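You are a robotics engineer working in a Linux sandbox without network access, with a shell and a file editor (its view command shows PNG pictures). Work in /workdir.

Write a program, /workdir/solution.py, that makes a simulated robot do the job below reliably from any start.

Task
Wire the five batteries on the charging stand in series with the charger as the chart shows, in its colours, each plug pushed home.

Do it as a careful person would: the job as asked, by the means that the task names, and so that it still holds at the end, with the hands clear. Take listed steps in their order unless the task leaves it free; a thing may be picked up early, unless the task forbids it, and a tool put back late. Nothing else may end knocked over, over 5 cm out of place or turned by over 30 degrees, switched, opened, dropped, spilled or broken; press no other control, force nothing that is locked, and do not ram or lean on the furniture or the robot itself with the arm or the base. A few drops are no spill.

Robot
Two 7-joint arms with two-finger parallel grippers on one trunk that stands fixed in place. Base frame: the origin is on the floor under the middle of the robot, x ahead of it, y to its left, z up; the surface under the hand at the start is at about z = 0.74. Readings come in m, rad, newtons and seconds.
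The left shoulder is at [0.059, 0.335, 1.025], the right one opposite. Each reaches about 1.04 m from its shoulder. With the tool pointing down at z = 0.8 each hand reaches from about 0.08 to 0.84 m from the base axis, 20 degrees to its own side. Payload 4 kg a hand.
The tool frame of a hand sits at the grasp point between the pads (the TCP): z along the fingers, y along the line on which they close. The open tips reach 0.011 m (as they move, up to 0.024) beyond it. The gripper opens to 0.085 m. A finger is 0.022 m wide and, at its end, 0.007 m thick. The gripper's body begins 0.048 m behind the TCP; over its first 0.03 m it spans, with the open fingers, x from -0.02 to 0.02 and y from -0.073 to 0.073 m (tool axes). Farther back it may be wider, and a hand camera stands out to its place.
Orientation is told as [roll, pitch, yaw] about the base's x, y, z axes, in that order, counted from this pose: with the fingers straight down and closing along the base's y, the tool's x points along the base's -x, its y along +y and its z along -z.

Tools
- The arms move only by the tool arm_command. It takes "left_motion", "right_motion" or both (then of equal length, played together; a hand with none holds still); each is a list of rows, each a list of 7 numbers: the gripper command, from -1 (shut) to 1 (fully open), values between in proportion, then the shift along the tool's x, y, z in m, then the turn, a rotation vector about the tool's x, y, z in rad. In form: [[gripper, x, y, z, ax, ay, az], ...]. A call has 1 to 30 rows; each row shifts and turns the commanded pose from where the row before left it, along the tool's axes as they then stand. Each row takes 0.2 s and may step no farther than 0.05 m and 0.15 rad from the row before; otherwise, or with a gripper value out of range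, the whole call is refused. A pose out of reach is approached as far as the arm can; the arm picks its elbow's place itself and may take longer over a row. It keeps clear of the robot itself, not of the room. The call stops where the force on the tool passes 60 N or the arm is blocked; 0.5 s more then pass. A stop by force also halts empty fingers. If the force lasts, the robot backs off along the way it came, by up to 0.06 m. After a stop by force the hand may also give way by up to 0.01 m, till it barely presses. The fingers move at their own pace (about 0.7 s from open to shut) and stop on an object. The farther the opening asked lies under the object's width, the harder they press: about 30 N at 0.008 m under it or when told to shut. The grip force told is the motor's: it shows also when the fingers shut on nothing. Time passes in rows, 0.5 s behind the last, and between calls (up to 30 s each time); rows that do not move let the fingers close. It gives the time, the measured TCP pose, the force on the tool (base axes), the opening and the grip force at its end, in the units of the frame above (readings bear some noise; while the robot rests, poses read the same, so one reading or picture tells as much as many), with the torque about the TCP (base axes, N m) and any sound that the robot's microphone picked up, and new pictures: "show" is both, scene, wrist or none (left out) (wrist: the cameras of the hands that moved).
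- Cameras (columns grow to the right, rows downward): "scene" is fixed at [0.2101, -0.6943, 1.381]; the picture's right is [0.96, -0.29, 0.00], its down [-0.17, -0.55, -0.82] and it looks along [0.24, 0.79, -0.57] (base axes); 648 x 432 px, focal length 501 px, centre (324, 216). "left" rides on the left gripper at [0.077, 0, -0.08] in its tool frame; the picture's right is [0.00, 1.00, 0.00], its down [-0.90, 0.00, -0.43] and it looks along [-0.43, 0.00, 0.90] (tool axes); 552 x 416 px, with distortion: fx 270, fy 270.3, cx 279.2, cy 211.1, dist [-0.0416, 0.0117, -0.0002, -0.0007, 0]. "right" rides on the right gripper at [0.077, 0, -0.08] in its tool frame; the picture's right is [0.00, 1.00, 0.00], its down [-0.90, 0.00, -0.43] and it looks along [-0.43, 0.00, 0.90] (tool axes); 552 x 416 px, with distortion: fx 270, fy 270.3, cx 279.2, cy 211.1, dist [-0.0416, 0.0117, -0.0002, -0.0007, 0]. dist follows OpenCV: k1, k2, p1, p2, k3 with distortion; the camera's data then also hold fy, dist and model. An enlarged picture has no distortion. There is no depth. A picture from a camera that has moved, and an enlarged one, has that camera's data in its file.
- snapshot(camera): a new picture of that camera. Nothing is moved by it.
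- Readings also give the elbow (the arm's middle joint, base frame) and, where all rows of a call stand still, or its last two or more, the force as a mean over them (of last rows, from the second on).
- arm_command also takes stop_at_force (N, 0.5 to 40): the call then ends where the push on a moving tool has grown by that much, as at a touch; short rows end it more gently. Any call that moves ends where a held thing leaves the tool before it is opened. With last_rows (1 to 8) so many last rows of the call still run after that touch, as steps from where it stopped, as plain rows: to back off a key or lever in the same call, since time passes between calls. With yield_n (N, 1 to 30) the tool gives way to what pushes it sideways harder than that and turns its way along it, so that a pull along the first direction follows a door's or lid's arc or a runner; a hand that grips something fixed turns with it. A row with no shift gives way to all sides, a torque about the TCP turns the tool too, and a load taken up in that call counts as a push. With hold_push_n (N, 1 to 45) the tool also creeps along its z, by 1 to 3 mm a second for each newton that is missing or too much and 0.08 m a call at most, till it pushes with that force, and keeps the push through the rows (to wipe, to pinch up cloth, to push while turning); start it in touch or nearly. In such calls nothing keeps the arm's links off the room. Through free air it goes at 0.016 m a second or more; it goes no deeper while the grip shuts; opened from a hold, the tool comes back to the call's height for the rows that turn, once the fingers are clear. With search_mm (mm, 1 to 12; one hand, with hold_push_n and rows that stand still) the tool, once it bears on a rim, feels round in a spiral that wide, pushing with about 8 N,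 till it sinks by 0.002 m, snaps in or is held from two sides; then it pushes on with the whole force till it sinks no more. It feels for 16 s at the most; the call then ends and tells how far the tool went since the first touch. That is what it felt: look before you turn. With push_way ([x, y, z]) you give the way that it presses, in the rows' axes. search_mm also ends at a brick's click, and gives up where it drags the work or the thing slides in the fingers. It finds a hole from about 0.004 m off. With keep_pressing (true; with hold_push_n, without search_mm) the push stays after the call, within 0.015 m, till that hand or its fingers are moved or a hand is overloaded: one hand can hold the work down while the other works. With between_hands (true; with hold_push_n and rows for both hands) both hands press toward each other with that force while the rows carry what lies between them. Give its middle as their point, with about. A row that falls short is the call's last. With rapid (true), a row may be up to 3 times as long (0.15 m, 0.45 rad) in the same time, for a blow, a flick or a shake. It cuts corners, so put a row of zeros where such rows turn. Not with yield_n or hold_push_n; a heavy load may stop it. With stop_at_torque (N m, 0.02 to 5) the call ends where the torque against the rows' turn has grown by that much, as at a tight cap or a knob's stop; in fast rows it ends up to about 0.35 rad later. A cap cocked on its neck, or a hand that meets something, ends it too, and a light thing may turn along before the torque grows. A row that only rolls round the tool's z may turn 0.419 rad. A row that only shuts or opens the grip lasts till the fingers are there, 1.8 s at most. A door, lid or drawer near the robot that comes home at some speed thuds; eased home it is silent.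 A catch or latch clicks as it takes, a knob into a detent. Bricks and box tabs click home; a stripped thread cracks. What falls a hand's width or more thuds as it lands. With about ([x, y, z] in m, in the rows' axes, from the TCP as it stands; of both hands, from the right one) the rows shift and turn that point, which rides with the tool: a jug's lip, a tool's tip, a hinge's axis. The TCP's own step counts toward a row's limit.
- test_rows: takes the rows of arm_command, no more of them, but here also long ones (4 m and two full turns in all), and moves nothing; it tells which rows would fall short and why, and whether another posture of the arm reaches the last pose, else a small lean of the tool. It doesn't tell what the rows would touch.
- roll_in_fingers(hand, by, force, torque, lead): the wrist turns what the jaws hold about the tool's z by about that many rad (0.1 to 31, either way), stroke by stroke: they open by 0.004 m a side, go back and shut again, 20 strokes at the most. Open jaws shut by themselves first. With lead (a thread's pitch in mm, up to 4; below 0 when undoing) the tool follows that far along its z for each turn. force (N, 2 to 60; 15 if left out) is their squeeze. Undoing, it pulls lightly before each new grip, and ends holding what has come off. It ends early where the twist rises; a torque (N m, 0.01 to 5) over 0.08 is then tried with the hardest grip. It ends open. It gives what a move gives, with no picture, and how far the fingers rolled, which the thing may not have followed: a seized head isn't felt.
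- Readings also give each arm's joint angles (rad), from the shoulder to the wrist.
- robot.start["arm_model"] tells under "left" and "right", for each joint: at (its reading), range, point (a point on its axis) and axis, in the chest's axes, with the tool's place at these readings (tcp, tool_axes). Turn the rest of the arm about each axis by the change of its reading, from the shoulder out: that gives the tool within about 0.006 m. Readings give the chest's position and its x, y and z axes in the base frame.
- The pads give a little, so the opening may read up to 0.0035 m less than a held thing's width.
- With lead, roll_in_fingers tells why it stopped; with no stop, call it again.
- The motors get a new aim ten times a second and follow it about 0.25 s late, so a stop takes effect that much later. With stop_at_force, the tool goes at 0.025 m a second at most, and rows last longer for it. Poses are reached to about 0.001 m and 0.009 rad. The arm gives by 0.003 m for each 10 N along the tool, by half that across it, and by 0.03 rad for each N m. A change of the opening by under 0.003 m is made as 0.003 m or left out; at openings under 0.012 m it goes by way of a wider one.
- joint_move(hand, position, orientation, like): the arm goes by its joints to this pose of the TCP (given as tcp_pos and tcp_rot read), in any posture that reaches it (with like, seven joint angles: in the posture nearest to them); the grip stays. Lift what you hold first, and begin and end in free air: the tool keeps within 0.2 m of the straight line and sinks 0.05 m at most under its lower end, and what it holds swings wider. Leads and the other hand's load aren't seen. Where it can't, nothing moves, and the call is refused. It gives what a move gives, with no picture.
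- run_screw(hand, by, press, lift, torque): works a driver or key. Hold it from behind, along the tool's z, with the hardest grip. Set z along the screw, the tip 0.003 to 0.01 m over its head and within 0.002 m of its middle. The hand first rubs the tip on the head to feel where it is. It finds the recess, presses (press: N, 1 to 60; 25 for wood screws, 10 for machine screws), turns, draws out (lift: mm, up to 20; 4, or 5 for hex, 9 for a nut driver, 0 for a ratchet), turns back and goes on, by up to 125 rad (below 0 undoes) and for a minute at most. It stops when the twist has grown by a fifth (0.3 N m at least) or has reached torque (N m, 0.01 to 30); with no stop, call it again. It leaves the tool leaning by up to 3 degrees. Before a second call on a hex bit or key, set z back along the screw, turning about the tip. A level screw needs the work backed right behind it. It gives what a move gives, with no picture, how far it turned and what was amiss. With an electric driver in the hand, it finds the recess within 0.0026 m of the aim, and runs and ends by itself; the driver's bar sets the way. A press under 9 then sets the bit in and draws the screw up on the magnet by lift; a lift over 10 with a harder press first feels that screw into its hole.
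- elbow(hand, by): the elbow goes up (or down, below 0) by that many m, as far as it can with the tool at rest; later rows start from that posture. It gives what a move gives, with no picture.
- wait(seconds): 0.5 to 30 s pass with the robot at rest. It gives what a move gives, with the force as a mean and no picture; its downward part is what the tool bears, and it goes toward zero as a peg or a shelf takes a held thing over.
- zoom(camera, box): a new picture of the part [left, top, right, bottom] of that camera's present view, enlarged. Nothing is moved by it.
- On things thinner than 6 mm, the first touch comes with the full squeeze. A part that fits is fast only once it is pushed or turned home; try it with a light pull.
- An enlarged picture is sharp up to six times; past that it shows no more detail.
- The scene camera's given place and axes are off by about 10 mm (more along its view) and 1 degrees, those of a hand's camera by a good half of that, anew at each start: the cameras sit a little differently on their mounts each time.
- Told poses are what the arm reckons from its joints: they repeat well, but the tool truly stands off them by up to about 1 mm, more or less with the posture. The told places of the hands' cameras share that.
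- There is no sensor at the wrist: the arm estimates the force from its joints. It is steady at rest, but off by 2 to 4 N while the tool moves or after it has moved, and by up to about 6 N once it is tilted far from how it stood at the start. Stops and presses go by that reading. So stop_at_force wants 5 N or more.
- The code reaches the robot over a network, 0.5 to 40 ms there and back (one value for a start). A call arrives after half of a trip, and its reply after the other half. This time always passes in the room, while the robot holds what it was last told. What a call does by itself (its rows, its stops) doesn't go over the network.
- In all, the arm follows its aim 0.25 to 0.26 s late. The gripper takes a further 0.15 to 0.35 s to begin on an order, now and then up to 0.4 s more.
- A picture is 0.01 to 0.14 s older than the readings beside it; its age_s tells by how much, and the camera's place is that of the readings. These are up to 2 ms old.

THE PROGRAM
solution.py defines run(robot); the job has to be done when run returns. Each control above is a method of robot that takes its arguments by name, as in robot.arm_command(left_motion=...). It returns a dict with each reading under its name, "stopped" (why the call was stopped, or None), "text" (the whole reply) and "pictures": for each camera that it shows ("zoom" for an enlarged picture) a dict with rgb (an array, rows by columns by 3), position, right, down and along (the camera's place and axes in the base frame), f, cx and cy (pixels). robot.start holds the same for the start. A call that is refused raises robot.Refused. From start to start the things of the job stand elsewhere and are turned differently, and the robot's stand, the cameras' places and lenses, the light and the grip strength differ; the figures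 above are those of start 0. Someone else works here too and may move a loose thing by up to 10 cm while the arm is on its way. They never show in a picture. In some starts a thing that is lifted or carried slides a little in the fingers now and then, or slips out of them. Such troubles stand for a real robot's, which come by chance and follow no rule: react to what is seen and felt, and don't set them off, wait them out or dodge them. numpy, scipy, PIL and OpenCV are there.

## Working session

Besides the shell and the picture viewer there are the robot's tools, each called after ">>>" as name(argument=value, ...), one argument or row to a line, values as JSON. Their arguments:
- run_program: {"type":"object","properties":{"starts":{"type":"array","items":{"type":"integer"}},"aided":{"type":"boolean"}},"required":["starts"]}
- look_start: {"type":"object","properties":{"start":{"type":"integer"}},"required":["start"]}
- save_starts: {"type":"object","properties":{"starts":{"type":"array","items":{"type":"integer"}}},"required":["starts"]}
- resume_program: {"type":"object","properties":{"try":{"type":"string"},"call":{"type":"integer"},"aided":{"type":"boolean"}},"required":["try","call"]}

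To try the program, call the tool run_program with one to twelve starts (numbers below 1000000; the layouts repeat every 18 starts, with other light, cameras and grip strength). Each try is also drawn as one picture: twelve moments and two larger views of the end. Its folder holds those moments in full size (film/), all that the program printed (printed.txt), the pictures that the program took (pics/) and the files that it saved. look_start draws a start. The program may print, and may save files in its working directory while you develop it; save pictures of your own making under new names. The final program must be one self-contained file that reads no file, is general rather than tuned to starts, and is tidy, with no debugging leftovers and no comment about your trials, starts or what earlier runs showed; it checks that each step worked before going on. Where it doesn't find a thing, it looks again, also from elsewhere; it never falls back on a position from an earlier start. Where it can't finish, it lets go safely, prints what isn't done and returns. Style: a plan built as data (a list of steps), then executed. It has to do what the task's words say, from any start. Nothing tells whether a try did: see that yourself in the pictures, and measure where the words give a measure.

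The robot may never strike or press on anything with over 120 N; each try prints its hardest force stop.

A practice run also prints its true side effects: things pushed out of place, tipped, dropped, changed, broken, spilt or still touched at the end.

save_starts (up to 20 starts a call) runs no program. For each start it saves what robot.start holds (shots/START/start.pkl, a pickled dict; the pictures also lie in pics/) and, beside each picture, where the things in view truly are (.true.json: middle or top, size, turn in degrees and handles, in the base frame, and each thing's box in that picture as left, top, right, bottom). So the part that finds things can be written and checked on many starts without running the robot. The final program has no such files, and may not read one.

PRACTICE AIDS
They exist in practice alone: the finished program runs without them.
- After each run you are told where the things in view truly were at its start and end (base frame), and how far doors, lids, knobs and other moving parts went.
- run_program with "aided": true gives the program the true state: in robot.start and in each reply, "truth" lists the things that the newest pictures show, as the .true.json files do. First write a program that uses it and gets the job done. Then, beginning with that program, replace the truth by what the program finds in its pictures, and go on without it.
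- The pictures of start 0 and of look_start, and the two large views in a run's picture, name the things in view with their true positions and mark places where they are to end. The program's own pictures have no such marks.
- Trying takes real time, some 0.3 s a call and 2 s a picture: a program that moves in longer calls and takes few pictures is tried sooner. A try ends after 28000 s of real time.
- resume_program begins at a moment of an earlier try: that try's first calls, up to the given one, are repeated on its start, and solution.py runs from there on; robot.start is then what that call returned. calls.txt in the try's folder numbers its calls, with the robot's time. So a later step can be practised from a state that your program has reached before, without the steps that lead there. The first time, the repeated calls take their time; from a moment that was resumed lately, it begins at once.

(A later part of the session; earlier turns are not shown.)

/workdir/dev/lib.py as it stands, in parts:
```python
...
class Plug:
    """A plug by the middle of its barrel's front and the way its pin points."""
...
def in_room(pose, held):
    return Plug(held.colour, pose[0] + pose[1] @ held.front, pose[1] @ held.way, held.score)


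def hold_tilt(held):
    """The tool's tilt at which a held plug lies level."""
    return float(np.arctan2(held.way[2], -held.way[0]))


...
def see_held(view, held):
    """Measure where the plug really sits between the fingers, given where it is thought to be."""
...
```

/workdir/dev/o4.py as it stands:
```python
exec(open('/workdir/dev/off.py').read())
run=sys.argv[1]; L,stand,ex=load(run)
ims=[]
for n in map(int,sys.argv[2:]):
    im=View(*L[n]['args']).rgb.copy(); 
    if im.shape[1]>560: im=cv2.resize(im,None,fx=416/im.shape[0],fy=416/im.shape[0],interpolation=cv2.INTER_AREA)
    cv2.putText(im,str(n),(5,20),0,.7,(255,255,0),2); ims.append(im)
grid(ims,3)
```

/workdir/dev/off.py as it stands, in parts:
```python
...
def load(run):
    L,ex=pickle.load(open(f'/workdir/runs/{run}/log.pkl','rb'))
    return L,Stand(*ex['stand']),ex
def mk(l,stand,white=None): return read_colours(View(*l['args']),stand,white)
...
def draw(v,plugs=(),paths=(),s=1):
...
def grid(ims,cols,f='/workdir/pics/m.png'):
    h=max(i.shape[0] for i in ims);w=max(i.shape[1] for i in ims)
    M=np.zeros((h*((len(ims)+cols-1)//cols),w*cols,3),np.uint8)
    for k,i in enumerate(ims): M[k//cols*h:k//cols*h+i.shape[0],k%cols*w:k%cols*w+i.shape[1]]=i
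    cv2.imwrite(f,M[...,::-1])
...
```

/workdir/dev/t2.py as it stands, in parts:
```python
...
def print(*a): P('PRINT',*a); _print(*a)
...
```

View /workdir/pics/m.png

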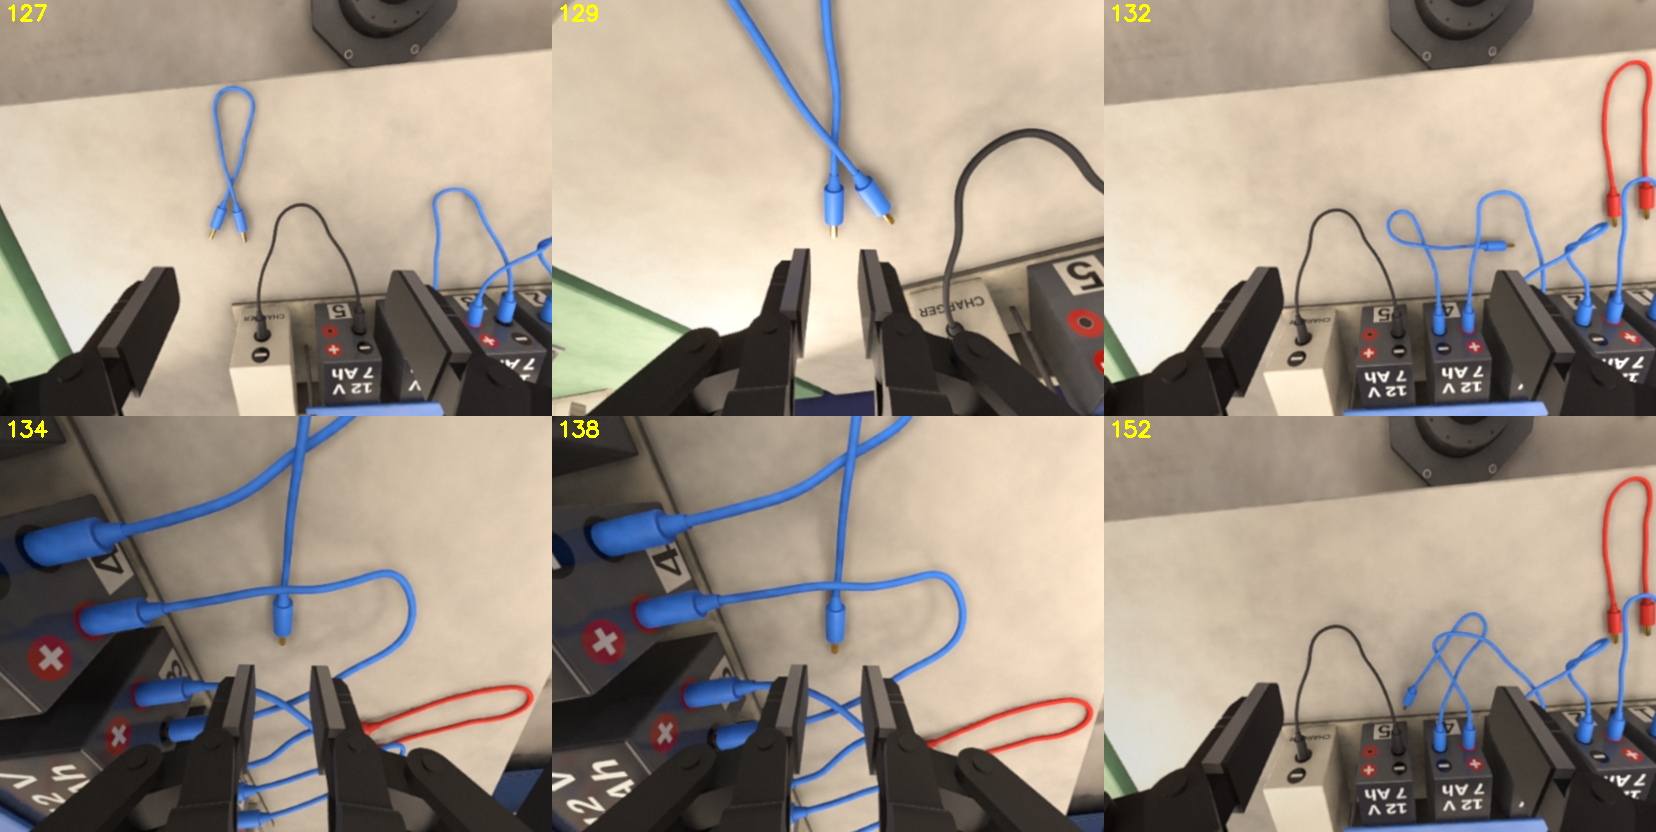

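```bash
cd /workdir && cat > dev/o5.py <<'E'
exec(open('/workdir/dev/off.py').read())
run=sys.argv[1]; L,stand,ex=load(run)
ims=[]
for k in map(int,sys.argv[2:]):
    h=ex['held'][k]; v=mk(L[h['view']],stand,h['white']); held=Plug(*h['held']); s=see_held(v,held)
    print(k,np.round((s.front+.018*s.way-held.front-.018*held.way)*1e3,1),round(hold_tilt(s)-hold_tilt(held),3),round(s.score,2))
    a=in_room(v.tool,held); a.colour='red'; b=in_room(v.tool,s); b.colour='blue'
    im=draw(v,[a,b]); ims.append(cv2.resize(im,None,fx=.7,fy=.7,interpolation=cv2.INTER_AREA))
grid(ims,4); print(im.shape)
E
python3 dev/o5.py 009_start0 0 2 6 7 8 9 10 12; python3 - <<'E'
import pickle
s=pickle.load(open('/workdir/shots/0/start.pkl','rb'))
for h in ('left','right'):
    m=s['arm_model'][h]; print(h, m.keys() if isinstance(m,dict) else len(m))
    print(m)
E
```

```text
0 [-0.3  0.5  0.3] 0.005 0.68
2 [-2.6 -0.3  1.1] -0.04 0.58
6 [-1.  -0.3 -0.4] 0.007 0.52
7 [ 3.8  0.6 -1.5] -0.068 0.49
8 [-0.3 -2.7  2.2] 0.024 0.46
9 [-2.7  0.5 -2.2] -0.126 0.41
10 [-1.1 -0.4  0.3] -0.02 0.55
12 [-2.8  0.4  0.7] -0.019 0.57
(417, 552, 3)
left dict_keys(['at', 'range', 'point', 'axis', 'slides', 'tcp', 'tool_axes'])
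{'at': [-0.17663, 0.26232, -0.74194, 1.4858, 0.17698, 1.46171, 2.57401], 'range': [[-3.05433, 3.05433], [-2.19911, 2.19911], [-3.05433, 3.05433], [0.03491, 2.53073], [-3.05433, 3.05433], [-2.04204, 2.04204], [-3.05433, 3.05433]], 'point': [[0.06, 0.33, -0.1284], [0.0591, 0.3353, 0.0], [0.1117, 0.3512, 0.2032], [0.1621, 0.3554, 0.4075], [0.3336, 0.2387, 0.386], [0.4223, 0.1819, 0.3745], [0.4222, 0.1817, 0.207]], 'axis': [[0.0, 0.0, -1.0], [-0.1757, 0.9844, 0.0], [0.2554, 0.0456, 0.9658], [0.5129, 0.8404, -0.1753], [0.8383, -0.5343, -0.1085], [0.5374, 0.8433, -0.0003], [0.0002, -0.0005, -1.0]], 'slides': [False, False, False, False, False, False, False], 'tcp': [0.4222, 0.1816, 0.065], 'tool_axes': [[-1.0, -0.0002, -0.0002], [-0.0002, 1.0, -0.0005], [0.0002, -0.0005, -1.0]]}
right dict_keys(['at', 'range', 'point', 'axis', 'slides', 'tcp', 'tool_axes'])
{'at': [-0.21799, 0.26791, -0.81751, 1.3919, 0.1946, 1.56207, 2.55795], 'range': [[-3.05433, 3.05433], [-2.19911, 2.19911], [-3.05433, 3.05433], [0.03491, 2.53073], [-3.05433, 3.05433], [-2.04204, 2.04204], [-3.05433, 3.05433]], 'point': [[0.06, -0.33, -0.1284], [0.0588, -0.3352, 0.0], [0.1118, -0.3535, 0.2029], [0.1628, -0.3603, 0.407], [0.3334, -0.2404, 0.4068], [0.4217, -0.182, 0.4061], [0.422, -0.1817, 0.2387]], 'axis': [[0.0, 0.0, 1.0], [0.2163, 0.9763, 0.0], [-0.2584, 0.0573, -0.9643], [-0.5388, 0.82, 0.1931], [-0.835, -0.5502, 0.0067], [-0.5502, 0.835, -0.0003], [-0.0019, -0.0009, 1.0]], 'slides': [False, False, False, False, False, False, False], 'tcp': [0.4222, -0.1816, 0.0966], 'tool_axes': [[-1.0, 0.001, -0.0019], [0.001, 1.0, 0.0009], [0.0019, 0.0009, -1.0]]}
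```

View /workdir/pics/m.png

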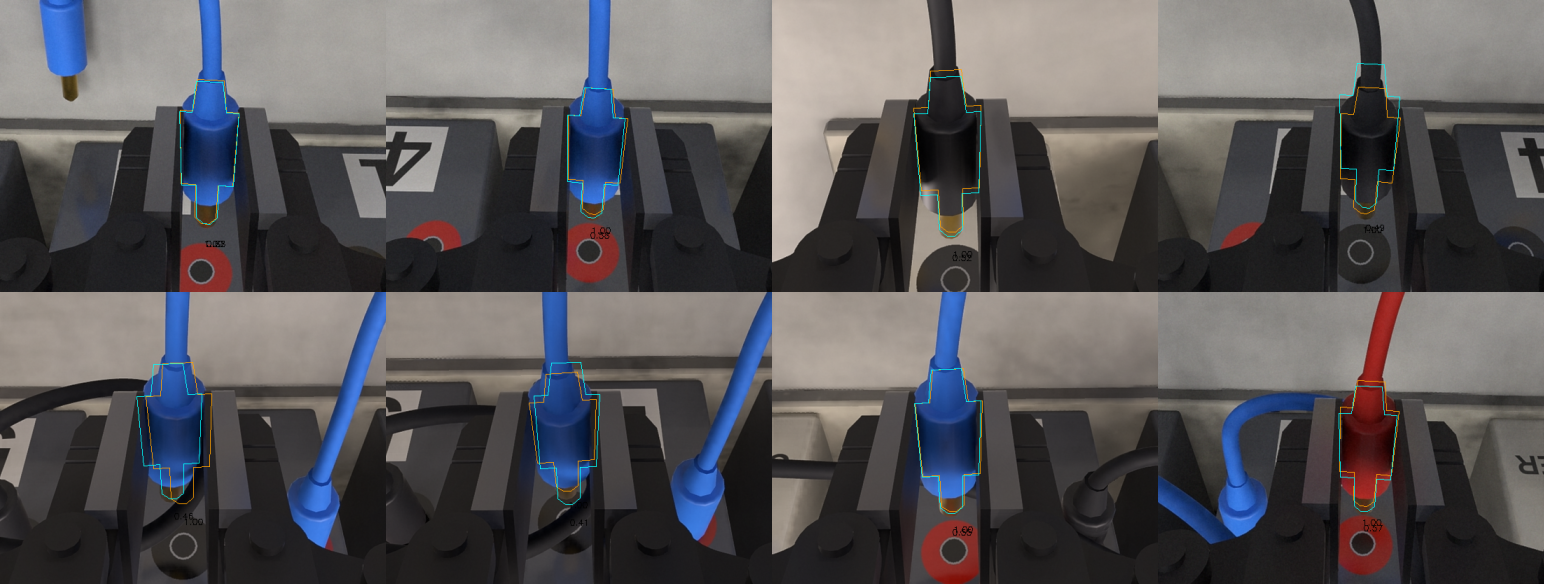

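```bash
cd /workdir && python3 dev/o4.py 009_start0 51 55 57 60 23 27
```

```text
(no output)
```

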